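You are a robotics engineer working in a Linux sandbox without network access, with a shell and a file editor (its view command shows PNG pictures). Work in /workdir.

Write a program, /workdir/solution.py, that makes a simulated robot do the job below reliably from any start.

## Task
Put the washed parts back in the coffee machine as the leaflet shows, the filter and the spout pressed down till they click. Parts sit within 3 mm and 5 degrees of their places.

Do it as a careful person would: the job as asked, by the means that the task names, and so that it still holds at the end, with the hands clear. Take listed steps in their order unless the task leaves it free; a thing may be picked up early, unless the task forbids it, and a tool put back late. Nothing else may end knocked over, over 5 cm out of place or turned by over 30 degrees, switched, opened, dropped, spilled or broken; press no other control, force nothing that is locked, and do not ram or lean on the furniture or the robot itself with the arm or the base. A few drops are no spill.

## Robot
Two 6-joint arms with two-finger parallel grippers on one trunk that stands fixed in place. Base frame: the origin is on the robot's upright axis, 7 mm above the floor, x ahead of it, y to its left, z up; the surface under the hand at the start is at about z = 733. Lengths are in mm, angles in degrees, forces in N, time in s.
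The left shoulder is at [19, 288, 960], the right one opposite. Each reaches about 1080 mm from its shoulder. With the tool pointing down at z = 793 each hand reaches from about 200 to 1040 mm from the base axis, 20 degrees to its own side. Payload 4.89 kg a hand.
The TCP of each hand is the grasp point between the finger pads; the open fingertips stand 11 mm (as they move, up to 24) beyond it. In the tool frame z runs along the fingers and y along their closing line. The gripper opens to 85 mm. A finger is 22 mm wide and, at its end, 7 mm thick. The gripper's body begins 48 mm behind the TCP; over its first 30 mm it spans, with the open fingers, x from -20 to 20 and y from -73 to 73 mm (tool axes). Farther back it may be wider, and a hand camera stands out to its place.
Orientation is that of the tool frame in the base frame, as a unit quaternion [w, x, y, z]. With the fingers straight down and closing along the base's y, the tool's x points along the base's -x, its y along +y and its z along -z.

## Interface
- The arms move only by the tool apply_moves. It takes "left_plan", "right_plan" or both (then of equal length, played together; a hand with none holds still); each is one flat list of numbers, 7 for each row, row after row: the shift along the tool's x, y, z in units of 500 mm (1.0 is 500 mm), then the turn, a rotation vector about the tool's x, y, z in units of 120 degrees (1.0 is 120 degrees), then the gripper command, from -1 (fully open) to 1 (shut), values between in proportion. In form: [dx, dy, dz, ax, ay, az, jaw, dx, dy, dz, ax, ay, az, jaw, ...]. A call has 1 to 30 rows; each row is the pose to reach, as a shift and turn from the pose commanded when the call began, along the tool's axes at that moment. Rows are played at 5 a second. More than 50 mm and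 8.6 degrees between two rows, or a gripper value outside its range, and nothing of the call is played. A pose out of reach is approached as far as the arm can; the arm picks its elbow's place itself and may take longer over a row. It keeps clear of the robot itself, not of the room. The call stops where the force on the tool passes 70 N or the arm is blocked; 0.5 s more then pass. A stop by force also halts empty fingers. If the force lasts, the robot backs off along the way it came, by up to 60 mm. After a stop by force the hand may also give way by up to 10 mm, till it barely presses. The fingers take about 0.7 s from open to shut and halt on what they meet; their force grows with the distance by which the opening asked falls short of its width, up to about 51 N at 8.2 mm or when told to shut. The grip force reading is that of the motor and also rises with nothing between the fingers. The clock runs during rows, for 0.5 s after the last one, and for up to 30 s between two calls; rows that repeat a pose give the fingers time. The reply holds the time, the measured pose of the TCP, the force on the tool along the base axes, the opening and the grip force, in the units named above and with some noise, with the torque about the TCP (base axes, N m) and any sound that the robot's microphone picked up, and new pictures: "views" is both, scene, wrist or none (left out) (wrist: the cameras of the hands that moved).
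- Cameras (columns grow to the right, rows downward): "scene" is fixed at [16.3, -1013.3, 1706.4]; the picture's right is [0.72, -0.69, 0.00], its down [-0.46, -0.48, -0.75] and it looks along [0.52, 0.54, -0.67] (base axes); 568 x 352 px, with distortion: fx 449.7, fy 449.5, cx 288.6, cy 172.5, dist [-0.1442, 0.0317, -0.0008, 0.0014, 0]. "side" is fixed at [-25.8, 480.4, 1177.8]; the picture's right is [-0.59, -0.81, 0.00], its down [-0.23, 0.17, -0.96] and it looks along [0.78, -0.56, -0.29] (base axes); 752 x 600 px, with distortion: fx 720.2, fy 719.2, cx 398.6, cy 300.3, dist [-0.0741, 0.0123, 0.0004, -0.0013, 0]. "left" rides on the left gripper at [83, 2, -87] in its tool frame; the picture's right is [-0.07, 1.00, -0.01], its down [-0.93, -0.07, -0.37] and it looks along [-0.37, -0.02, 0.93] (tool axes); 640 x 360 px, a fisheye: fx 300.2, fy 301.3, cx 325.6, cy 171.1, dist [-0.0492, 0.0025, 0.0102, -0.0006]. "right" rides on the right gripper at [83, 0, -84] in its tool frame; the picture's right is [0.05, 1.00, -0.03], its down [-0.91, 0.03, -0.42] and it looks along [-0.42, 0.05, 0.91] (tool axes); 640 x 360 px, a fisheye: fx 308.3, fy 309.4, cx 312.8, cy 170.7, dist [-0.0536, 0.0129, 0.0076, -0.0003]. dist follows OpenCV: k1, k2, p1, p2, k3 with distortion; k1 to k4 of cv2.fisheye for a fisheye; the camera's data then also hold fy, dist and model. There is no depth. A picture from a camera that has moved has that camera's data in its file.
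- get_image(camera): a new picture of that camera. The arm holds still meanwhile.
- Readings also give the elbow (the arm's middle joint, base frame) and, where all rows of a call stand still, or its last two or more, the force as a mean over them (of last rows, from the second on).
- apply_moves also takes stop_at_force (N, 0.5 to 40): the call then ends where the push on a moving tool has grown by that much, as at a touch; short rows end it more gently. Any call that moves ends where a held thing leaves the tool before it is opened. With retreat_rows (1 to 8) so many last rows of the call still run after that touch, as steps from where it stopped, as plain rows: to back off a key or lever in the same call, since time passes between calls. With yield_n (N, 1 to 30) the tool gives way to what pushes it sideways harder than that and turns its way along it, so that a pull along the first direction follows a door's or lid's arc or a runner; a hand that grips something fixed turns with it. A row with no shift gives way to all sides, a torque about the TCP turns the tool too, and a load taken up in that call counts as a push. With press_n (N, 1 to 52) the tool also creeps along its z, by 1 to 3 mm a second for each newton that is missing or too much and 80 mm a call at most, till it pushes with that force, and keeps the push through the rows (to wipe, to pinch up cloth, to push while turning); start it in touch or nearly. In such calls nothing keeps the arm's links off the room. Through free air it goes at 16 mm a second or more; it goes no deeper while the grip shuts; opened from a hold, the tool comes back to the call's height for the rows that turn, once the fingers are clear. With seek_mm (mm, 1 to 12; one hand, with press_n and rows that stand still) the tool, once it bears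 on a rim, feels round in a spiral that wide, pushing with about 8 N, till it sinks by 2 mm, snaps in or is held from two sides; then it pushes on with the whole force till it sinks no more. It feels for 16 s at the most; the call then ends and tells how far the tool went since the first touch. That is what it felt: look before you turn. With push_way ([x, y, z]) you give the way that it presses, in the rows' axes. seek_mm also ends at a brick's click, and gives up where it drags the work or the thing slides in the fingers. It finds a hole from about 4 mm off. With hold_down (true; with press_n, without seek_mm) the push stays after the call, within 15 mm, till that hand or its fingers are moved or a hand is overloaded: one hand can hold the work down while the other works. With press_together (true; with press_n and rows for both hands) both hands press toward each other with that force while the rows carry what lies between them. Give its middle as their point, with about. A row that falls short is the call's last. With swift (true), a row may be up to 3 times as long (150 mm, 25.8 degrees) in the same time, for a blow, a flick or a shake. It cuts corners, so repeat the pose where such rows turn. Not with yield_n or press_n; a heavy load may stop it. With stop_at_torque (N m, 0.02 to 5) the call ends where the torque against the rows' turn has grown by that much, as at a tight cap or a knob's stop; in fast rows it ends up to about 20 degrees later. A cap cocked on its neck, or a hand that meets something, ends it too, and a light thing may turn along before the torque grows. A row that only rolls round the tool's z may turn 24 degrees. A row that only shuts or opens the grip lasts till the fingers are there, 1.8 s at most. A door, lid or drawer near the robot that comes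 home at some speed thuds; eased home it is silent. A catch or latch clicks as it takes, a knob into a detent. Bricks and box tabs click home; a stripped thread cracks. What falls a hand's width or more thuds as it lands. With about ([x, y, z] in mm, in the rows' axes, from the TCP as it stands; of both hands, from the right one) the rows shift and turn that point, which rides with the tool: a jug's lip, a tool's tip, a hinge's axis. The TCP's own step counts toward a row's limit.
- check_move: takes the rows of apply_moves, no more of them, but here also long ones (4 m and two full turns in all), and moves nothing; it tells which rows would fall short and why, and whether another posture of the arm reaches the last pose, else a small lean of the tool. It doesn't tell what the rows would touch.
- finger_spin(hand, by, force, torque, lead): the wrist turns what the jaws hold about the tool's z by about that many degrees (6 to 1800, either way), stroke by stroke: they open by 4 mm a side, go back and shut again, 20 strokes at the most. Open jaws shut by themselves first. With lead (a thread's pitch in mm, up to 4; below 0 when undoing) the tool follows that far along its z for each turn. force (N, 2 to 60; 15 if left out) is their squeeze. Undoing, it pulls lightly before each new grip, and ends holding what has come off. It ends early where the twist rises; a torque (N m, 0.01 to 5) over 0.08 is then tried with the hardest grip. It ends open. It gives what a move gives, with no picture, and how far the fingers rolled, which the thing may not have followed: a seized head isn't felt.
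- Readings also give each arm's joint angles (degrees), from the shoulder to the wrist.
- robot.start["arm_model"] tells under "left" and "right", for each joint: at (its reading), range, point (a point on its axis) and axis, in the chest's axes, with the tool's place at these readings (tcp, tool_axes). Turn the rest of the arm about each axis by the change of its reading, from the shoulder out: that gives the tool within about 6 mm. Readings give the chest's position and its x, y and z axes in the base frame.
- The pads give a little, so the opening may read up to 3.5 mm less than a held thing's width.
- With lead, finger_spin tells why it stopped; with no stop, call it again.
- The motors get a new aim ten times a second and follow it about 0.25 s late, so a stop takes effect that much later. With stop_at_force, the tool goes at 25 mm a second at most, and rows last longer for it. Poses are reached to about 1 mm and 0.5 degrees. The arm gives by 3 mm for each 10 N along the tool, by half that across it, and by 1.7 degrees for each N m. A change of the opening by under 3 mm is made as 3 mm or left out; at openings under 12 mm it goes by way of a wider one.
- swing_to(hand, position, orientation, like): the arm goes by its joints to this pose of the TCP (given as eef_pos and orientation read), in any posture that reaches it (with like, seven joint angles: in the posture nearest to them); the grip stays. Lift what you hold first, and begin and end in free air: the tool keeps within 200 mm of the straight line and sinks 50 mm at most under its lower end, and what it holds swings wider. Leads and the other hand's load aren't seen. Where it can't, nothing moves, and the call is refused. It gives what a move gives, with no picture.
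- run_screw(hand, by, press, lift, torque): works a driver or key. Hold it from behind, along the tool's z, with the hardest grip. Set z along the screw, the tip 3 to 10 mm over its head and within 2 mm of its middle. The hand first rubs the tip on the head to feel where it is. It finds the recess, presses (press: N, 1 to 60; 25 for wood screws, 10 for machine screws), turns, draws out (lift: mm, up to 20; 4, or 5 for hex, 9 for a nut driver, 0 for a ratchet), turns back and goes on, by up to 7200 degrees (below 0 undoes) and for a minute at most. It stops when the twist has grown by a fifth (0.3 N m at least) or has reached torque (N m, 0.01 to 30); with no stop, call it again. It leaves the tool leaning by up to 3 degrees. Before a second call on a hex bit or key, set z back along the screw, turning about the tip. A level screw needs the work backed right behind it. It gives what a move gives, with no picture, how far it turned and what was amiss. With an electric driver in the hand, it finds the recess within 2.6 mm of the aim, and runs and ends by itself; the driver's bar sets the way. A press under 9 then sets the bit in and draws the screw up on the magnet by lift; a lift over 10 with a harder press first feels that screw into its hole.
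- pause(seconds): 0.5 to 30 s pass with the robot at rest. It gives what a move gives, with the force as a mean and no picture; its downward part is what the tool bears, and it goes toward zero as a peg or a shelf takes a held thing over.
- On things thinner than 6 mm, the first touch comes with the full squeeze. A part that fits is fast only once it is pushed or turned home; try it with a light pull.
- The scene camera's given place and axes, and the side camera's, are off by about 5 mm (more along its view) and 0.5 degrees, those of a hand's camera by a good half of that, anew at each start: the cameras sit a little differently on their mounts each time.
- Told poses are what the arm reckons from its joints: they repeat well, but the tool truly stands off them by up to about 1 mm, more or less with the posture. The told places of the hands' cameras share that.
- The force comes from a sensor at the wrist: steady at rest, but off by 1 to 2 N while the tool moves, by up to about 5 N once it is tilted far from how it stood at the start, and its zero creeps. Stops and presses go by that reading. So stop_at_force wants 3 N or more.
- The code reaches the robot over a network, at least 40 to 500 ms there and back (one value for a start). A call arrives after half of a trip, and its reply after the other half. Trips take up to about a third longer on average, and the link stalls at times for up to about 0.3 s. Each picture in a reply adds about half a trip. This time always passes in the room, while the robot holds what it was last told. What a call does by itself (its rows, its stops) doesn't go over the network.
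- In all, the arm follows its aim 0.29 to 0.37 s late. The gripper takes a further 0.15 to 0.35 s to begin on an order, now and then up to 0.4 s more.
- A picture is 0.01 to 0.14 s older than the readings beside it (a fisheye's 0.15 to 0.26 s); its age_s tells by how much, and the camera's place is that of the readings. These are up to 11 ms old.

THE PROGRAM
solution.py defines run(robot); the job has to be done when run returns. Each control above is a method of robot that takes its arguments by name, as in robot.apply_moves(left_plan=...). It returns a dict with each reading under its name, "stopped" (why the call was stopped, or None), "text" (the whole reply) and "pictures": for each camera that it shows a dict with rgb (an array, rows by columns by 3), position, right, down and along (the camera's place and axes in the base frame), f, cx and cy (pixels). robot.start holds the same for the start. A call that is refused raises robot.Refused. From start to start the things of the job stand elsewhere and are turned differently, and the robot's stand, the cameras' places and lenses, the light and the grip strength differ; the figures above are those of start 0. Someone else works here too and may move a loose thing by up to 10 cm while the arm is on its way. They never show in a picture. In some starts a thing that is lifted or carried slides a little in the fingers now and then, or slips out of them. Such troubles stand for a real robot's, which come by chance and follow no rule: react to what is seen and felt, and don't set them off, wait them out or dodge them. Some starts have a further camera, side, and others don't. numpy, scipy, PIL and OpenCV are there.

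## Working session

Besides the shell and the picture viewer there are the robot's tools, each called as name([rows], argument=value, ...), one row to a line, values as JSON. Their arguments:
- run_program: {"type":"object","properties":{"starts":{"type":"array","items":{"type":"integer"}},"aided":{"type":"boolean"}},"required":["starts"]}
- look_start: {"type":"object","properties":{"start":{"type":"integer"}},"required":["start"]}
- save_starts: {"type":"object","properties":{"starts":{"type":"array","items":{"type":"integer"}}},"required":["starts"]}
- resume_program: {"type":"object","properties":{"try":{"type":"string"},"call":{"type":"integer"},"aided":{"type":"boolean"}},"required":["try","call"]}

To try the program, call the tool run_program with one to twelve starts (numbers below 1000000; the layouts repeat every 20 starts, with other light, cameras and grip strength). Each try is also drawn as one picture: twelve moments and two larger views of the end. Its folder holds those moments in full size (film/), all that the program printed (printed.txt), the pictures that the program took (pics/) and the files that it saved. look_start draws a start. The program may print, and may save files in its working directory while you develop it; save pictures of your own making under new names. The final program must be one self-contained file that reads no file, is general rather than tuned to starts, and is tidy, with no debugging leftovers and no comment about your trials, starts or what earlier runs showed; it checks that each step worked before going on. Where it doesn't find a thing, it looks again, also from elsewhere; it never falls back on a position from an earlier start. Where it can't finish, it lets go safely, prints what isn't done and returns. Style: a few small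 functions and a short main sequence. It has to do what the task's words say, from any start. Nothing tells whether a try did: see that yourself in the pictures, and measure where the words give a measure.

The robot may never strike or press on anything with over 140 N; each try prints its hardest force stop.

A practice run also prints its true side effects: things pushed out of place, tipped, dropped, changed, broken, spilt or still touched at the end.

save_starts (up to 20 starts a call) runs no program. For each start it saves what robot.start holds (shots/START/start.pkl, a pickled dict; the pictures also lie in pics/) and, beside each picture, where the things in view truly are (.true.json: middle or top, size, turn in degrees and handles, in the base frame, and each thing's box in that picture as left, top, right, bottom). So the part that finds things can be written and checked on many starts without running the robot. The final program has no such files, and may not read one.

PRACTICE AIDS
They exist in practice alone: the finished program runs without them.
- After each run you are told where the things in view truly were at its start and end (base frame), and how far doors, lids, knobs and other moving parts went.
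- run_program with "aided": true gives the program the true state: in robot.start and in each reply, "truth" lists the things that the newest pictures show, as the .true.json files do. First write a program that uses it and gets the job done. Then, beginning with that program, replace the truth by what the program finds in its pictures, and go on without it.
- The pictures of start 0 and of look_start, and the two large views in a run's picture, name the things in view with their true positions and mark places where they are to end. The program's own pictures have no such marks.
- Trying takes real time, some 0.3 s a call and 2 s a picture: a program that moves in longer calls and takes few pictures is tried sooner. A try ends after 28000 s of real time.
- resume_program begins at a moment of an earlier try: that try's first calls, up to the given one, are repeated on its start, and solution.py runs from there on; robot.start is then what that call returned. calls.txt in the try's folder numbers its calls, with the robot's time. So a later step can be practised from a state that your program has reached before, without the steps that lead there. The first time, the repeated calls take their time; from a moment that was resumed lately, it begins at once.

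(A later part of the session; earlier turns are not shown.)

```bash
cd /workdir && wc -l src/*.py && cat build.sh
```

```text
  168 src/a_geometry.py
   89 src/b_parts.py
   85 src/c_kinematics.py
  275 src/d_vision.py
  348 src/e_planning.py
  179 src/f_robot.py
  160 src/g_finding.py
  202 src/h_handling.py
   60 src/i_main.py
 1566 total
#!/bin/bash
cd /workdir; cat src/*.py > solution.py
if [ "$1" != final ]; then cat dev/hooks.py >> solution.py; fi
if [ -n "$2" ]; then cat $2 >> solution.py; fi
python3 -m py_compile solution.py
```

```bash
cd /workdir && cat src/a_geometry.py src/b_parts.py src/c_kinematics.py
```

```text
"""Reassemble the coffee machine: find each part by its edges, plan a grasp, seat it by feel, check it by eye.

Lengths are in mm and angles in degrees; a pose is a 4 x 4 matrix, and most functions take stacks of them.
"""
from collections import Counter
from contextlib import suppress
from dataclasses import dataclass, replace
from functools import lru_cache, reduce
from itertools import groupby, islice, product, starmap
from operator import itemgetter
from typing import NamedTuple

import cv2
import numpy as np
from numpy.lib.stride_tricks import sliding_window_view
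from numpy.linalg import inv, norm
from scipy import ndimage, sparse
from scipy.sparse.csgraph import dijkstra
from scipy.spatial import ConvexHull, KDTree
from scipy.spatial.transform import Rotation

X, Y, Z = np.eye(3)
SIDE = {'left': 1, 'right': -1}
OTHER = {'left': 'right', 'right': 'left'}


class Trouble(Exception):
    """A step did not work as planned."""


# ---------------------------------------------------------------- geometry

def turn(axis, degrees):
    vectors = np.radians(degrees)[..., None] * np.asarray(axis, float)
    pose = np.tile(np.eye(4), vectors.shape[:-1] + (1, 1))
    pose[..., :3, :3] = Rotation.from_rotvec(vectors.reshape(-1, 3)).as_matrix().reshape(vectors.shape + (3,))
    return pose


def shift(vector):
    pose = np.tile(np.eye(4), np.shape(vector)[:-1] + (1, 1))
    pose[..., :3, 3] = vector
    return pose


def twist(x):
    """The pose given by three shifts and a rotation vector."""
    return shift(x[..., :3]) @ turn(x[..., 3:], 1)


def untwist(pose):
    return np.r_[pose[:3, 3], Rotation.from_matrix(pose[:3, :3]).as_rotvec(degrees=True)]


def carry(pose, points):
    return points @ np.swapaxes(pose[..., :3, :3], -1, -2) + pose[..., None, :3, 3]


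def unit(vector):
    return vector / (norm(vector, axis=-1, keepdims=True) + 1e-12)


def aligned(a, b):
    """The least turn that takes direction a to b."""
    return turn(unit(np.cross(a, b) + 1e-6 * Y), np.degrees(np.arccos(np.clip(a @ b, -1, 1))))


AIR, DARK, LIGHT, COLOUR, GLASS = range(5)


def box(x, y, z, tone):
    """A block; a single number stands for that much to either side."""
    ends = np.array([(-v, v) if np.isscalar(v) else v for v in (x, y, z)], float)
    return False, ends.mean(1), np.ptp(ends, axis=1) / 2, tone


def disc(radius, z, tone, x=0, y=0):
    """An upright cylinder."""
    return True, *box((x - radius, x + radius), (y - radius, y + radius), z, tone)[1:]


def spaced(half):
    count = int(half / 1.5)
    return ((np.arange(count) + .5) / max(count, 1) * 2 - 1)[:, None] * half


def corner_distance(*outside):
    """The signed distance from a body, given those from its faces, which stand at right angles."""
    return np.sqrt(sum(np.maximum(v, 0) ** 2 for v in outside)) + np.minimum(np.maximum.reduce(outside), 0)


class Shape:
    """Blocks and cylinders, each laid over those before it; those of AIR are hollows. fillets are the radii of
    the outer edges: the upright, the upper and the lower ones."""

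    def __init__(self, *pieces, fillets=(0, 0, 0)):
        self.pieces = pieces
        self.round, self.middle, self.half, self.tone = map(np.array, zip(*pieces))
        self.low, self.high = (self.middle - self.half).min(0), (self.middle + self.half).max(0)
        self.centre, self.radius = (self.low + self.high) / 2, norm(self.high - self.low) / 2
        lines = []
        for is_round, middle, half, _ in pieces:
            if is_round:
                ring = turn(Z, spaced(np.pi * half[0])[:, 0] * 57.3 / half[0])
                lines += [(middle + (ring[:, :3, 0] + end * Z) * half, ring[:, :3, 1]) for end in (-1, 1)]
            else:
                lines += [(middle + np.roll([0, i, j], a) * half + spaced(half[a]) * np.eye(3)[a], np.eye(3)[a])
                          for a, i, j in product(range(3), (-1, 1), (-1, 1))]
        points, along = np.hstack([np.broadcast_arrays(*line) for line in lines])
        across = np.where(abs(along[:, 2:]) > .5, X, Z)
        quarters = np.array([(i * across, j * np.cross(along, across)) for i, j in ((1, 1), (1, -1), (-1, -1), (-1, 1))])
        a, b, c, d = tones = np.array([self.tone_at(points + .05 * way) for way in quarters.sum(1)])
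        crease, solid = ~((a == b) & (c == d) | (a == d) & (b == c)), tones != AIR
        self.points, self.along = points[crease], along[crease]
        self.faces = -np.einsum('qn,qknd->knd', solid * (solid.sum(0) == 1), quarters)[:, crease]
        self.fillets = np.take(fillets, self.faces[..., 2:].sum(0).round().astype(int))
        headroom = np.outer((self.tone == AIR) & (self.tone_at(self.middle + (self.half + .1) * Z) == AIR), 40 * Z)
        self.pieces = list(zip(self.round, self.middle + headroom, self.half + headroom, self.tone))

    def piece_distances(self, points):
        for is_round, middle, half, tone in self.pieces:
            x, y, z = (abs(points[..., i] - middle[i]) for i in range(3))
            out = (np.hypot(x, y) - half[0], z - half[2]) if is_round else (x - half[0], y - half[1], z - half[2])
            yield corner_distance(*out), tone

    def tone_at(self, points):
        tones = np.zeros(len(points), int)
        for distance, tone in self.piece_distances(points):
            tones[distance < 0] = tone
        return tones

    def distance(self, points):
        result = np.inf
        for distance, tone in self.piece_distances(points):
            result = np.minimum(result, distance) if tone else corner_distance(result, -distance)
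        return result

    def cast(self, eye, rays):
        """Where each ray first meets something opaque, in ray lengths, and the tone there."""
        start, step = (eye - self.middle) / self.half, rays[:, None] / self.half + 1e-12
        near, far = -start / step - abs(1 / step), -start / step + abs(1 / step)
        square = (step[..., :2] ** 2).sum(-1)
        closest = -(step * start)[..., :2].sum(-1) / square
        chord = np.sqrt(np.maximum(closest ** 2 - ((start[:, :2] ** 2).sum(-1) - 1) / square, 0))
        enter = np.where(self.round, np.maximum(closest - chord, near[..., 2]), near.max(-1))
        leave = np.where(self.round, np.minimum(closest + chord, far[..., 2]), far.min(-1))
        depth = np.where(self.tone == AIR, leave, enter) + 1e-6
        tones = np.zeros(depth.shape, int)
        for k, tone in enumerate(self.tone):
            tones[(depth > enter[:, k, None]) & (depth < leave[:, k, None]) & (depth > 0)] = tone % GLASS
        depth[tones == AIR] = np.inf
        return depth.min(1), tones[np.arange(len(rays)), depth.argmin(1)]

    def edges(self, eye):
        """Points on the creases and outlines that show from eye, and their directions."""
        facing = abs((self.faces * (eye - self.points)).sum(-1, keepdims=True))
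        lines = [(self.points, self.along, self.fillets * (unit((facing[::-1] * self.faces).sum(0)) - self.faces.sum(0)))]
        for is_round, middle, half, tone in self.pieces:
            toward = (eye - middle) * [1, 1, 0]
            if is_round and tone and norm(toward) > half[0]:
                angle = np.degrees(np.arccos(half[0] / norm(toward)))
                lines += [(middle + carry(turn(Z, a), unit(toward) * half) + spaced(half[2]) * Z, Z, 0)
                          for a in (-angle, angle)]
        points, along, rounding = np.hstack([np.broadcast_arrays(*line) for line in lines])
        shown = (1 - self.cast(eye, points - eye)[0]) * norm(points - eye, axis=1) < .7
        return (points + rounding)[shown], along[shown]


# ---------------------------------------------------------------- the machine and its parts

COUNTER = 740  # its rough height
MACHINE_TOP = np.array([28, 52, 162])  # a bare spot, away from the buttons
SPOUT_FEET = box(10, (24.2, 40), (0, 20), DARK), disc(7, (0, 20), DARK, 0, -36.7)  # its plug and its nozzle
SHAPES = dict(
    machine=Shape(
        box((-145.8, 130.8), (0, 134.8), (.5, 21.4), DARK), box(45, (0, 134.8), (21.4, 162), COLOUR),
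        box(36, (-113.4, 0), (.5, 11), DARK), box(30.3, (-108.4, -24.2), (6, 11), AIR),
        box((64.6, 124), (8.1, 127.7), (10, 21.4), AIR), disc(8, (9, 10), LIGHT, 94.2, 68),
        box(28.4, (0, 80.5), (21.4, 93), AIR), box(18.7, (0, 39.9), (140.5, 162), AIR),
        box(10.3, (11.5, 28.3), (120, 140.5), AIR), box(19.5, (65.5, 104.5), (132, 162), AIR),
        disc(39.6, (21.4, 29.7), LIGHT, -103, 68), disc(35.6, (21.4, 29.7), AIR, -103, 68),
        disc(11, (20.4, 21.4), LIGHT, -103, 68), box(35, (110.4, 130.3), (161, 162), DARK)),
    leaflet=Shape(box(210, (0, 2), (0, 303.5), LIGHT)),
    bin=Shape(box(27.5, 40, (0, 68), DARK), box(25, 37.7, (3, 68), AIR), box(5.1, (-61, -40), (29, 65), DARK),
              fillets=(4, 1.5, 3)),
    tray=Shape(box(29, 41, (0, 22), DARK), box(26.2, 38.4, (2.5, 22), AIR), fillets=(5, 1.5, 2.5)),
    grid=Shape(box(25.2, 37.2, (0, 6), DARK), box(29, 41, (6, 15), LIGHT),
               *(box(20, (y - 1.5, y + 1.5), (14, 15), DARK) for y in np.linspace(-30, 30, 9))),
    tank=Shape(box(29, 59, (0, 125), GLASS), box(26.4, 56.4, (4, 125), AIR), disc(6.8, (4, 15.5), DARK),
               fillets=(5, 1.5, 2)),
    filter=Shape(disc(17, (0, 49.5), LIGHT), disc(12, (49.5, 54.5), COLOUR), disc(6.4, (54.5, 108), COLOUR),
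                 disc(7.2, (0, 14), AIR), fillets=(0, 1.5, 0)),
    tank_lid=Shape(box(25.3, 55.3, (0, 6), DARK), box(29, 59, (6, 14.6), DARK), fillets=(3, 3.5, 3)),
    jug=Shape(disc(35, (0, 80), LIGHT), disc(32, (4, 80), AIR), box((-68, -35), 6.8, (60, 72.5), DARK),
              box((-68, -55.6), 6.8, (24, 60), DARK), fillets=(2, 0, 2)),
    whisk=Shape(disc(16, (2.2, 6.7), LIGHT), disc(11, (0, 8.3), DARK), disc(6, (8.3, 66), DARK), fillets=(0, 1.5, 0)),
    frother_lid=Shape(disc(31, (0, 5.7), DARK), disc(36, (5.7, 10), DARK), disc(11, (10, 30), LIGHT),
                      fillets=(0, 2, 1)),
    holder=Shape(box(19, 19, (0, 30), LIGHT), box(16.6, 16.6, (3, 30), AIR), box(11, (13.2, 19), (30, 52), LIGHT),
                 fillets=(2, 0, 2)),
    spout=Shape(box(18, 50.4, (20, 42), LIGHT), box(14.8, 47.2, (41, 42), COLOUR), *SPOUT_FEET, fillets=(3, 3.5, 2.5)))


class Hold(NamedTuple):
    """A point of a part to which the pads reach, the bearing and the slant of their faces, and the width between."""
    x: float
    y: float
    z: float
    bearing: float
    width: int
    slant: float = 0


@dataclass
class Part:
    base: str  # the thing that it sits in
    seat: tuple  # its place, in that thing's frame
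    mouth: tuple  # from there to where it just enters its seat
    entry: tuple  # from there to where it is well clear of the machine
    symmetry: int  # how many turns about its upright look alike
    holds: list  # each as in Hold
    button: tuple = None  # where it is pressed till it clicks


def walls(x, y, z):
    return [(x, 0, z, 90, 3), (-x, 0, z, 90, 3), (0, y, z, 0, 3), (0, -y, z, 0, 3)]


ROUND = 0
JUG_HANDLE = Hold(-54, 0, 50, 0, 14)
PARTS = dict(  # in the leaflet's order
    bin=Part('machine', (0, 39.8, 22), (0, -80, 1.2), (0, -105, 12), 1,
             [(0, -57, 38, 90, 10), (0, 0, 40, 90, 55), (0, 0, 25, 90, 55), *walls(26.3, 38.8, 54),
              (22, 0, 34, 0, 68, 90), (-22, 0, 34, 0, 68, 90)]),
    tray=Part('machine', (0, -66.3, 6), (0, 0, 6), (0, -18, 28), 2,
              [(0, y, z, 90, 58) for y in (0, 25) for z in (10, 16)] + walls(27.6, 39.7, 8)[::2]),
    grid=Part('tray', (0, 0, 16), (0, 0, 6), (0, -18, 28), 2,
              [(0, y, z, 90, 58) for y in (0, 25) for z in (6.5, 12.5)]),
    tank=Part('machine', (94.3, 67.9, 10), (0, 0, 12), (6, 0, 30), 2,
              [(0, y, z, 90, 58) for y, z in ((0, 100), (0, 116), (30, 65), (0, 25))] + walls(27.7, 57.7, 102)[::2]),
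    filter=Part('tank', (0, 0, 4), (0, 0, 12), (0, 0, 136), ROUND,
                [(0, 0, 93, 0, 13), (0, 0, 84, 0, 13), (0, 0, 22, 0, 34)], (0, 0, 108)),
    tank_lid=Part('tank', (0, 0, 119), (0, 0, 6), (14, 0, 28), 2,
                  [(0, y, z, 90, 58) for y in (0, 35) for z in (6.5, 12.5)]),
    jug=Part('machine', (-103, 68, 22), (0, 0, 8), (0, 0, 26), 1,
             [(0, 0, 30, 0, 70), JUG_HANDLE, *((0, 0, 52, bearing, 70) for bearing in range(-60, 61, 20)),
              *((*turn(Z, bearing)[:2, 1] * 33, 60, bearing, 5) for bearing in range(135, 406, 15))]),
    whisk=Part('jug', (0, 0, 4), (0, 0, 12), (0, 0, 90), ROUND,
               [(0, 0, 54, 0, 12), (0, 0, 46, 0, 12), (8, 0, 22, 0, 12), (9, 0, 36, 0, 12)]),
    frother_lid=Part('jug', (0, 0, 74), (0, 0, 6), (0, 0, 26), ROUND, [(0, 0, 12, 0, 22), (0, 0, 13, 0, 72)]),
    holder=Part('machine', (0, 85, 132), (0, 0, 30), (0, 0, 46), 1,
                [(0, 16, 33, 90, 22), (0, 16, 33, 0, 6), (0, 0, 8, 90, 38), (0, 0, 8, 0, 38), (0, 0, 22, 90, 38)]),
    spout=Part('machine', (0, -12.2, 120), (0, 0, 20), (0, 0, 58), 1,
               [(0, y, z, 90, 36) for y in (-30, -7, 30) for z in (21, 38)] + [(x, -3, 31, 0, 22, 90) for x in (-3, 3)],
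               (0, 32, 42)))


# ---------------------------------------------------------------- the robot's body

SHOULDER = np.array([60, 420, 960])
UPPER_ARM, FOREARM, WRIST_SIDE, WRIST_AHEAD, HAND_LENGTH = 425, 392, 134, 100, 242
JOINT_RANGE = np.array([(-120, 120), (-60, 108), (7, 155), (20, 210), (14, 145), (-171, 171)])  # clear of itself
POINTING_DOWN = np.diag([-1., 1, -1, 1])


def mirrored(hand, pose):
    mirror = np.diag([1, SIDE[hand], 1, 1])
    return mirror @ pose @ mirror


def arm_frames(hand, joints):
    """The poses of shoulder, elbow, the wrist's three corners and the tool."""
    q = np.moveaxis(joints, -1, 0)
    frames = [shift(SHOULDER) @ turn(Z, -q[0])]
    for link in (turn(Y, q[1]) @ shift(UPPER_ARM * Z), turn(Y, q[2]) @ shift(FOREARM * Z),
                 turn(Y, -q[3]) @ shift(-WRIST_SIDE * Y), shift(WRIST_AHEAD * X),
                 turn(X, q[4] - 90) @ turn(Z, q[5]) @ shift(-HAND_LENGTH * Z) @ POINTING_DOWN):
        frames.append(frames[-1] @ link)
    return mirrored(hand, np.array(frames))


def joint_angles(hand, tool):
    """The joint angles that reach a tool pose; nan where none do."""
    pose = mirrored(hand, tool @ POINTING_DOWN)
    x, y, z = np.moveaxis(pose[..., :3, 3] + HAND_LENGTH * pose[..., :3, 2] - SHOULDER, -1, 0)
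    with np.errstate(invalid='ignore'):
        bearing = np.arctan2(y, x) + np.arcsin(WRIST_SIDE / np.hypot(x, y))
        wrist = turn(Z, -np.degrees(np.nan_to_num(bearing))) @ pose
        pitch = np.arctan2(wrist[..., 0, 2], wrist[..., 2, 2])
        up = z + WRIST_AHEAD * np.sin(pitch)
        out = np.sqrt(x * x + y * y - WRIST_SIDE ** 2) - WRIST_AHEAD * np.cos(pitch)
        elbow = np.arccos((out ** 2 + up ** 2 - UPPER_ARM ** 2 - FOREARM ** 2) / (2 * UPPER_ARM * FOREARM))
        lift = np.arctan2(out, up) - np.arctan2(FOREARM * np.sin(elbow), UPPER_ARM + FOREARM * np.cos(elbow))
        return np.degrees(np.stack([-bearing, lift, elbow, lift + elbow - pitch, np.arccos(wrist[..., 1, 2]),
                                    np.arctan2(wrist[..., 1, 0], wrist[..., 1, 1])], -1))


def joint_margin(joints):
    return np.nan_to_num(np.minimum(joints - JOINT_RANGE[:, 0], JOINT_RANGE[:, 1] - joints).min(-1), nan=-1)


def fingertip(opening):
    """How far the fingertips stand beyond the TCP."""
    return np.sqrt(57.5 ** 2 - (opening / 2 - 5.7) ** 2) - 33.3


@lru_cache
def finger_shape(opening):
    """What the fingers hide in a picture."""
    half, tip = opening / 2, fingertip(opening)
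    blocks = (12.5, -.5, 14, -38, 1.5), (21, -1, 19, -70, -35), (16, 0, 33, -70, -37)
    return Shape(box(22, 75, (-110, -46), DARK), disc(42, (-330, -100), DARK),
                 *(box(x, (side * (half + inner), side * (half + outer)), (tip + back, tip + front), DARK)
                   for side in (-1, 1) for x, inner, outer, back, front in blocks))


@lru_cache
def hand_balls(opening):
    """Balls (x, y, z, radius) that fill the hand."""
    half, tip = opening / 2, fingertip(opening)
    finger = [(x, half + 3, tip - 3, 3.2) for x in (-8.5, 0, 8.5)]
    finger += [(x, half + 6, tip - z, 6) for x in (-5, 5) for z in (9, 18, 27, 36)]
    finger += [(x, half + 8, tip - 45, 8.5) for x in (-12, 12)] + [(x, half / 2 + 10, -48, 9) for x in (-12, 12)]
    for x in (-4, 4):
        finger += [*np.linspace((x, half + 23, tip - 52, 10), (x, 59 + half / 20, -69 - half / 2, 10), 4)]
    finger += [(0, half + 13, tip - 38, 8), (0, 14, -67, 21), (0, 24, -86, 20), (-44, 8, -96, 18), (-44, 8, -110, 18),
               (16, 16, -118, 20), (-16, 16, -118, 20)]
    body = [(0, 0, -z, 42) for z in range(140, 300, 30)] + [(80, 0, -100, 28), (52, 0, -118, 14)]
    return np.vstack([finger, np.multiply(finger, [1, -1, 1, 1]), body])


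def arm_balls(hand, joints, balls):
    """Middles and radii of balls that fill the arm, and of the given ones that ride with the tool."""
    frames = arm_frames(hand, joints)
    corners = frames[..., None, :3, 3]
    middles, radii = [carry(frames[-1], balls[:, :3])], [balls[:, 3]]
    for k, (first, count, radius) in enumerate(((.4, 4, 75), (.15, 8, 48), (.4, 3, 46), (.3, 2, 42))):
        middles.append(corners[k] + np.linspace(first, 1, count)[:, None] * (corners[k + 1] - corners[k]))
        radii.append(np.full(count, radius))
    return np.concatenate(middles, -2), np.concatenate(radii)
```

```bash
cd /workdir && cat src/d_vision.py
```

```text
# ---------------------------------------------------------------- seeing

ON_COUNTER = (30, 30, .01, .01, .01, 30)
UPRIGHT = (30, 30, 30, .01, .01, 30)
DIRECTIONS = unit(np.array([way for way in product(range(-2, 3), repeat=3) if way > (0, 0, 0) and np.gcd.reduce(way) == 1]))
VIEW_WORTH = 8  # the errors of a view's edges hang together, so all of them count like this many lone points


def sample(image, pixels, kind=cv2.INTER_LINEAR):
    if not pixels.size:
        return np.zeros(pixels.shape[:2] + image.shape[2:])
    return cv2.remap(image, pixels.astype(np.float32), None, kind)


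def edge_energy(image):
    """Per pixel: the strength of the colour gradient, and its direction as a doubled angle."""
    gx, gy = (cv2.Sobel(image, -1, *order, scale=.125) for order in ((1, 0), (0, 1)))
    xx, xy, yy = (cv2.transform(v, np.ones((1, 3))) for v in (gx * gx, gx * gy, gy * gy))
    return cv2.merge([xx + yy, xx - yy, 2 * xy])


def in_sight(eye, points, things):
    """Which points no thing hides from eye."""
    shown = np.ones(len(points), bool)
    for shape, pose in things:
        start, rays = carry(inv(pose), eye)[0], (points - eye) @ pose[:3, :3]
        near = shown & (norm(np.cross(shape.centre - start, unit(rays)), axis=1) < shape.radius)
        if near.any():
            shown[near] = shape.cast(start, rays[near])[0] > 1 - 1.5 / norm(rays[near], axis=1)
    return shown


class View:
    """A hand camera's picture, with the camera's pose and the shapes of the hands at that moment."""

    def __init__(self, picture, hand, pose, hands):
        self.picture, self.hand, self.pose, self.hands = picture, hand, pose, hands
        self.image = picture['rgb'].astype(np.float32)
        self.noise = 6 * np.percentile(edge_energy(self.image)[20:220, 100:-100, 0], 30) + 1

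    @property
    def eye(self):
        return self.pose[:3, 3]

    def project(self, points):
        lens, local = self.picture, (points - self.eye) @ self.pose[:3, :3]
        off_axis = np.hypot(local[..., 0], local[..., 1]) + 1e-9
        angle = np.arctan2(off_axis, local[..., 2])
        scale = angle * np.polyval([*lens['dist'][::-1], 1], np.minimum(angle, 1.4) ** 2) / off_axis
        return local[..., :2] * scale[..., None] * [lens['f'], lens['fy']] + [lens['cx'], lens['cy']]

    def framed(self, pixels):
        half = np.array(self.image.shape[1::-1]) / 2
        return (abs(pixels - half)[..., 1] < half[1] - 6) & (norm(pixels - half, axis=-1) < half[0] - 25)

    def unhidden(self, points, things):
        shown = self.framed(self.project(points))
        shown[shown] = in_sight(self.eye, points[shown], [*self.hands, *things])
        return shown

    def outline(self, shape, pose, things):
        """A thing's edge points that show here: in the room, in the picture, and a step across the edge in the
        picture: a pixel, or more from close by."""
        points, along = shape.edges(inv(pose)[:3] @ self.pose[:, 3])
        shown = self.unhidden(carry(pose, points), things)
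        points, further = carry(pose, points[shown]), carry(pose, (points + .1 * along)[shown])
        pixels, steps = self.project(points), np.maximum(1, 160 / norm(points - self.eye, axis=1, keepdims=True))
        return points, pixels, unit(self.project(further) - pixels)[:, ::-1] * [1, -1] * steps

    def scan(self, shape, pose, things, reach):
        """For each edge point: where it is, how its moving shifts it across its edge, and how steeply the picture
        changes at each half step across."""
        points, pixels, normals = self.outline(shape, pose, things)
        across = pixels[:, None] + np.arange(-reach - 1.5, reach + 1.6, .5)[:, None] * normals[:, None]
        profile = sum(sample(self.image, across + normals[:, None, ::-1] * [k, -k], cv2.INTER_CUBIC)
                      for k in (-2, -1, 0, 1, 2))
        moved = self.project(points[:, None] + .1 * np.eye(3)) - pixels[:, None]
        pull = 10 * (moved * normals[:, None]).sum(2) / (normals ** 2).sum(1, keepdims=True)
        return points, pull, norm(profile[:, 4:] - profile[:, :-4], axis=-1) / (10 * np.sqrt(self.noise + 20))

    def support(self, shape, pose, things, mask=None):
        """The share of a thing's edges that the picture bears out, in the direction where it is least, and how many
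        of their points show."""
        _, pixels, normals = self.outline(shape, pose, things)
        if mask is not None:
            pixels, normals = np.array([pixels, normals])[:, sample(mask, pixels[None])[0] > .5]
        if not len(pixels):
            return 0, 0
        tangents = normals[:, ::-1] * [1, -1]
        line = pixels[:, None] + np.arange(-2, 3)[:, None] * tangents[:, None]
        across, along = ((sample(self.image, line + way[:, None]) - sample(self.image, line - way[:, None])) / 2
                         for way in (normals, tangents))
        step, clutter = (across.mean(1) ** 2).sum(1), (along ** 2).sum(2).mean(1)
        weights = (normals @ turn(Z, np.arange(0, 180, 15))[:, :2, 0].T) ** 4 + .005
        return (step / (step + 2 * clutter + .1 * self.noise) @ weights / weights.sum(0)).min(), len(pixels)

    def unexplained(self, things):
        """Per pixel: 0 near an edge of one of the things, else 1."""
        mask = np.ones(self.image.shape[:2], np.float32)
        for thing in things:
            for pixel in self.outline(*thing, [other for other in things if other is not thing])[1]:
                cv2.circle(mask, pixel.round().astype(int).tolist(), 4, 0, -1)
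        return mask

    def stray_edges(self, things):
        """Per pixel: an edge that none of the things accounts for, as a doubled angle, up to 1 long where it is sure."""
        energy = cv2.GaussianBlur(edge_energy(self.image), None, 1)
        return energy[..., 1:] * (self.unexplained(things) / (energy[..., 0] + .5 * self.noise + 2))[..., None]


def levers(frame, points, pull):
    """How small shifts and turns of a frame move its points across their edges."""
    pull = pull @ frame[:3, :3]
    return np.hstack([pull, np.radians(np.cross(carry(inv(frame), points), pull))])


def robust_step(matrix, offsets, weights, reach, sofar, spread):
    """The least-squares step that ignores stray edges and keeps the whole change within about spread."""
    step, prior = np.zeros(len(sofar)), 1 / np.square(spread)
    for scale in reach * np.array([1, .6, .4, .3, .25, .25]):
        weighted = matrix.T * weights / (1 + ((matrix @ step - offsets) / scale) ** 2) ** 2
        step = np.linalg.solve(weighted @ matrix + np.diag(prior), weighted @ offsets - prior * sofar)
    return step


def scan_all(views, *what):
    return map(np.concatenate, zip(*(view.scan(*what) for view in views)))


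def nearest_edges(slopes, reach, view_count=1):
    """For each scan across an edge: the way to the edge that is seen, and a weight."""
    before, here, after = slopes[:, :-2], slopes[:, 1:-1], slopes[:, 2:]
    steps = np.linspace(-reach, reach, here.shape[1])
    merit = (here >= np.maximum(before, after)) * np.sqrt(here) * np.exp(-.85 * (steps / reach) ** 2)
    best = np.arange(len(slopes)), merit.argmax(1)
    fine = (after - before)[best] / (4 * abs(2 * here - before - after)[best] + 1e-6)
    weights = (merit[best] > 0) * here[best] ** 2 / (here[best] ** 2 + 1)
    return steps[best[1]] + np.clip(fine, -.5, .5), weights / (1 + weights.sum() / (VIEW_WORTH * view_count))


def fit(shape, pose, views, things=(), spread=ON_COUNTER, frame=None, reaches=(6, 4, 3, 2, 2), change=np.zeros(6)):
    """Move a pose till the shape's edges lie on those in the views; spread is its freedom in the frame's axes."""
    frame = shift(carry(pose, shape.centre)[0]) if frame is None else frame
    local = inv(frame) @ pose
    for reach in reaches:
        points, pull, slopes = scan_all(views, shape, frame @ twist(change) @ local, things, reach)
        matrix = levers(frame @ shift(change[:3]), points, pull)
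        change = change + robust_step(matrix, *nearest_edges(slopes, reach, len(views)), reach, change, spread)
    return frame @ twist(change) @ local


def best_fit(shape, pose, views, things, spread, frame=None):
    """A fit that first tries changes all over the spread, ever closer around the best ones."""
    frame = shift(carry(pose, shape.centre)[0]) if frame is None else frame
    points, pull, slopes = (v[::len(v) // 500 + 1] for v in scan_all(views, shape, pose, things, 40))
    peaks = (slopes ** 2 / (ndimage.maximum_filter1d(slopes, 9) + 1e-6)) ** 2 / (slopes ** 2 + .3) * (slopes + 1) ** .3
    matrix, rows = 2 * levers(frame, points, pull) * spread, np.arange(len(points))
    chance, guesses = np.random.default_rng(0), np.zeros((1, 6))
    for scatter in np.geomspace(1.3, .08, 8):
        guesses = np.vstack([guesses, chance.choice(guesses, 2000) + chance.normal(0, scatter, (2000, 6))])
        columns = np.clip(guesses @ matrix.T + peaks.shape[1] / 2, 0, peaks.shape[1] - 1).astype(int)
        merits = ndimage.gaussian_filter1d(peaks, 1 + 2 * scatter)[rows, columns].sum(1) / (len(rows) + 20)
        guesses = guesses[np.argsort(.003 * (guesses ** 2).sum(1) - merits)[:40]]
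    return fit(shape, pose, views, things, spread, frame, (3, 2), guesses[0] * spread)


def likeness(shape, pose, views, things=()):
    """The share of a thing's edges that the views bear out."""
    shares, counts = np.transpose([view.support(shape, pose, things) for view in views])
    return shares @ counts / (counts.sum() + 10)


def calibrate(machine, views, freedom):
    """Fit the machine's pose together with how each camera truly sits on its hand, and correct the views."""
    first, told, change = machine, [camera_pose(view.picture) for view in views], np.zeros(18)
    spread = np.r_[freedom, np.tile([2, 2, 4, .25, .25, .25], 2) * 4]
    for reach in (10, 8, 8, 6, 6, 4, 4, 3, 2, 2):
        rows = []
        for view in views:
            points, pull, slopes = view.scan(SHAPES['machine'], machine, (), reach)
            cameras = [-levers(view.pose, points, pull) * (hand == view.hand) for hand in SIDE]
            rows.append((np.hstack([levers(machine, points, pull), *cameras]), *nearest_edges(slopes, reach)))
        change += robust_step(*map(np.concatenate, zip(*rows)), reach, change, spread)
        machine, errors = first @ twist(change[:6]), dict(zip(SIDE, twist(change[6:].reshape(2, 6))))
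        for view, pose in zip(views, told):
            view.pose = pose @ errors[view.hand]
    return machine, errors


class Sweep:
    """Level slices through the space over the counter; an edge shows in a slice where all views agree on it."""
    CELL = 2.5

    def __init__(self, views, frame, half_size):
        self.views, self.frame, self.slices = views, frame, {}
        x, y = np.meshgrid(*(np.arange(-half, half, self.CELL) for half in half_size))
        self.ground = carry(frame, np.stack([x, y, 0 * x], -1)).astype(np.float32)
        self.sparse = cv2.resize(self.ground, None, fx=.25, fy=.25)

    def flattened(self, height):
        """Each view laid flat at that height, with how much it counts at each cell."""
        points, size = self.sparse + height * Z, self.ground.shape[1::-1]
        for view in self.views:
            shown = view.unhidden(points.reshape(-1, 3), ()).reshape(points.shape[:2])
            weight = ndimage.minimum_filter(shown, 3) * ((view.eye - points)[..., 2] / norm(view.eye - points, axis=-1)) ** 4
            yield view, sample(view.image, cv2.resize(view.project(points), size)), cv2.resize(weight.astype(np.float32), size)

    def edges(self, height):
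        if height not in self.slices:
            total, count = 0, .5
            for view, image, weight in self.flattened(height):
                energy = cv2.GaussianBlur(edge_energy(image), None, .8)
                total, count = total + energy[..., 1:] * (weight / (energy[..., 0] + view.noise))[..., None], count + weight
            self.slices[height] = np.pad(np.moveaxis(total, -1, 0) / count, ((0, 0), (120, 120), (120, 120))).astype(np.float32)
        return self.slices[height]

    def candidates(self, shape, rest, yaws, count):
        """The poses at which a shape, lying as in rest, best fits the slices."""
        points, along = shape.edges(inv(rest)[:3] @ [1, 2, 3000, 1])
        slopes = abs(along @ rest[2, :3])
        level = np.flatnonzero(slopes <= max(.3, np.percentile(slopes, 30)))
        level = level[np.linspace(0, len(level) - 1, 70).astype(int)]
        rows, columns = self.ground.shape[:2]
        scores = np.zeros((len(yaws), rows, columns), np.float32)
        for score, pose in zip(scores, turn(Z, yaws) @ rest):
            for (x, y, z), (dx, dy, _) in zip(carry(pose, points[level]), (along[level] @ pose[:3, :3].T).tolist()):
                row, column = round(y / self.CELL) + 120, round(x / self.CELL) + 120
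                cosine, sine = self.edges(4 * round(z / 4))[:, row:row + rows, column:column + columns]
                score += cv2.addWeighted(cosine, dy * dy - dx * dx, sine, -2 * dx * dy, 0)
        peaks = np.argwhere((scores == ndimage.maximum_filter(scores, (5, 9, 9), mode='wrap')) & (scores > .4 * scores.max()))
        peaks = peaks[np.argsort(-scores[tuple(peaks.T)])[:count]]
        return [shift(self.ground[row, column] - self.frame[:3, 3]) @ self.frame @ turn(Z, yaws[k]) @ rest
                for k, row, column in peaks]


def edge_volume(views, things, low, size, step):
    """For each of the DIRECTIONS in turn: how well the views agree on a stray edge in each cell of a block of space."""
    points = np.float32(low + step * np.moveaxis(np.indices(size), 0, -1))
    coarse, total, count = points[1::3, 1::3, 1::3], np.zeros((9, *size), np.float32), 1.5
    for view in views:
        shown = view.unhidden(coarse.reshape(-1, 3), things).reshape(coarse.shape[:3])
        shown, strays = np.kron(shown, np.ones((3, 3, 3), np.float32)), view.stray_edges(things)
        pixels = np.array([np.float32(view.project(layer)) for layer in points])
        flow = np.conj(np.gradient(pixels.view(np.complex64)[..., 0]))
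        edges = np.array([sample(strays, layer) for layer in pixels]).view(np.complex64)[..., 0]
        edges *= -2 * shown / (abs(flow) ** 2 + 1e-9).sum(0)
        for row, (a, b) in zip(total, product(flow, flow)):
            row += (a * b * edges).real
        count += shown
    return (np.tensordot(np.float32(np.outer(way, way).ravel()), total, 1).clip(0) / count for way in DIRECTIONS)


def likely_poses(scene, name, views, place):
    """Try a part in all orientations and at all spots around a place; gives distinct poses, the best first."""
    shape, step, window = SHAPES[name], 3, np.array([42, 42, 27])
    margin, yaws, found = int(shape.radius / 9 + 1) * 3, turn(Z, np.arange(0, 360, 8)), []
    first = np.maximum(place - step * window / 2, [-np.inf, -np.inf, scene.counter + 4])
    volume = np.array([np.uint8(200 * ndimage.gaussian_filter(edges ** 2, .7) ** .5)
                       for edges in edge_volume(views, scene.things(name), first - step * margin, window + 2 * margin, step)])
    windows = sliding_window_view(volume, window, (1, 2, 3))
    for tilt, spin in product(range(0, 181, 10), range(0, 360 // (PARTS[name].symmetry or 360), 15)):
        poses = yaws @ turn(Y, tilt) @ turn(Z, spin) @ shift(-shape.centre)
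        edges = np.hstack([shape.edges(inv(pose)[:3] @ [120, 50, 170, 1]) for pose in poses[::9]])
        points, along = np.random.default_rng(0).choice(edges, 80, False, axis=1)
        for pose in poses:
            ways, cells = abs(DIRECTIONS @ pose[:3, :3] @ along.T).argmax(0), carry(pose, points) / step + margin
            scores = windows[(ways, *cells.round().astype(int).T)].sum(0, np.uint16)
            found.append((scores.max(), shift(first + step * np.array(np.unravel_index(scores.argmax(), window))) @ pose))
    given = []
    for _, pose in sorted(found, key=itemgetter(0), reverse=True):
        if all(np.greater(apart(name, pose, other), (9, 22)).any() for other in given):
            given.append(pose)
            yield pose
```

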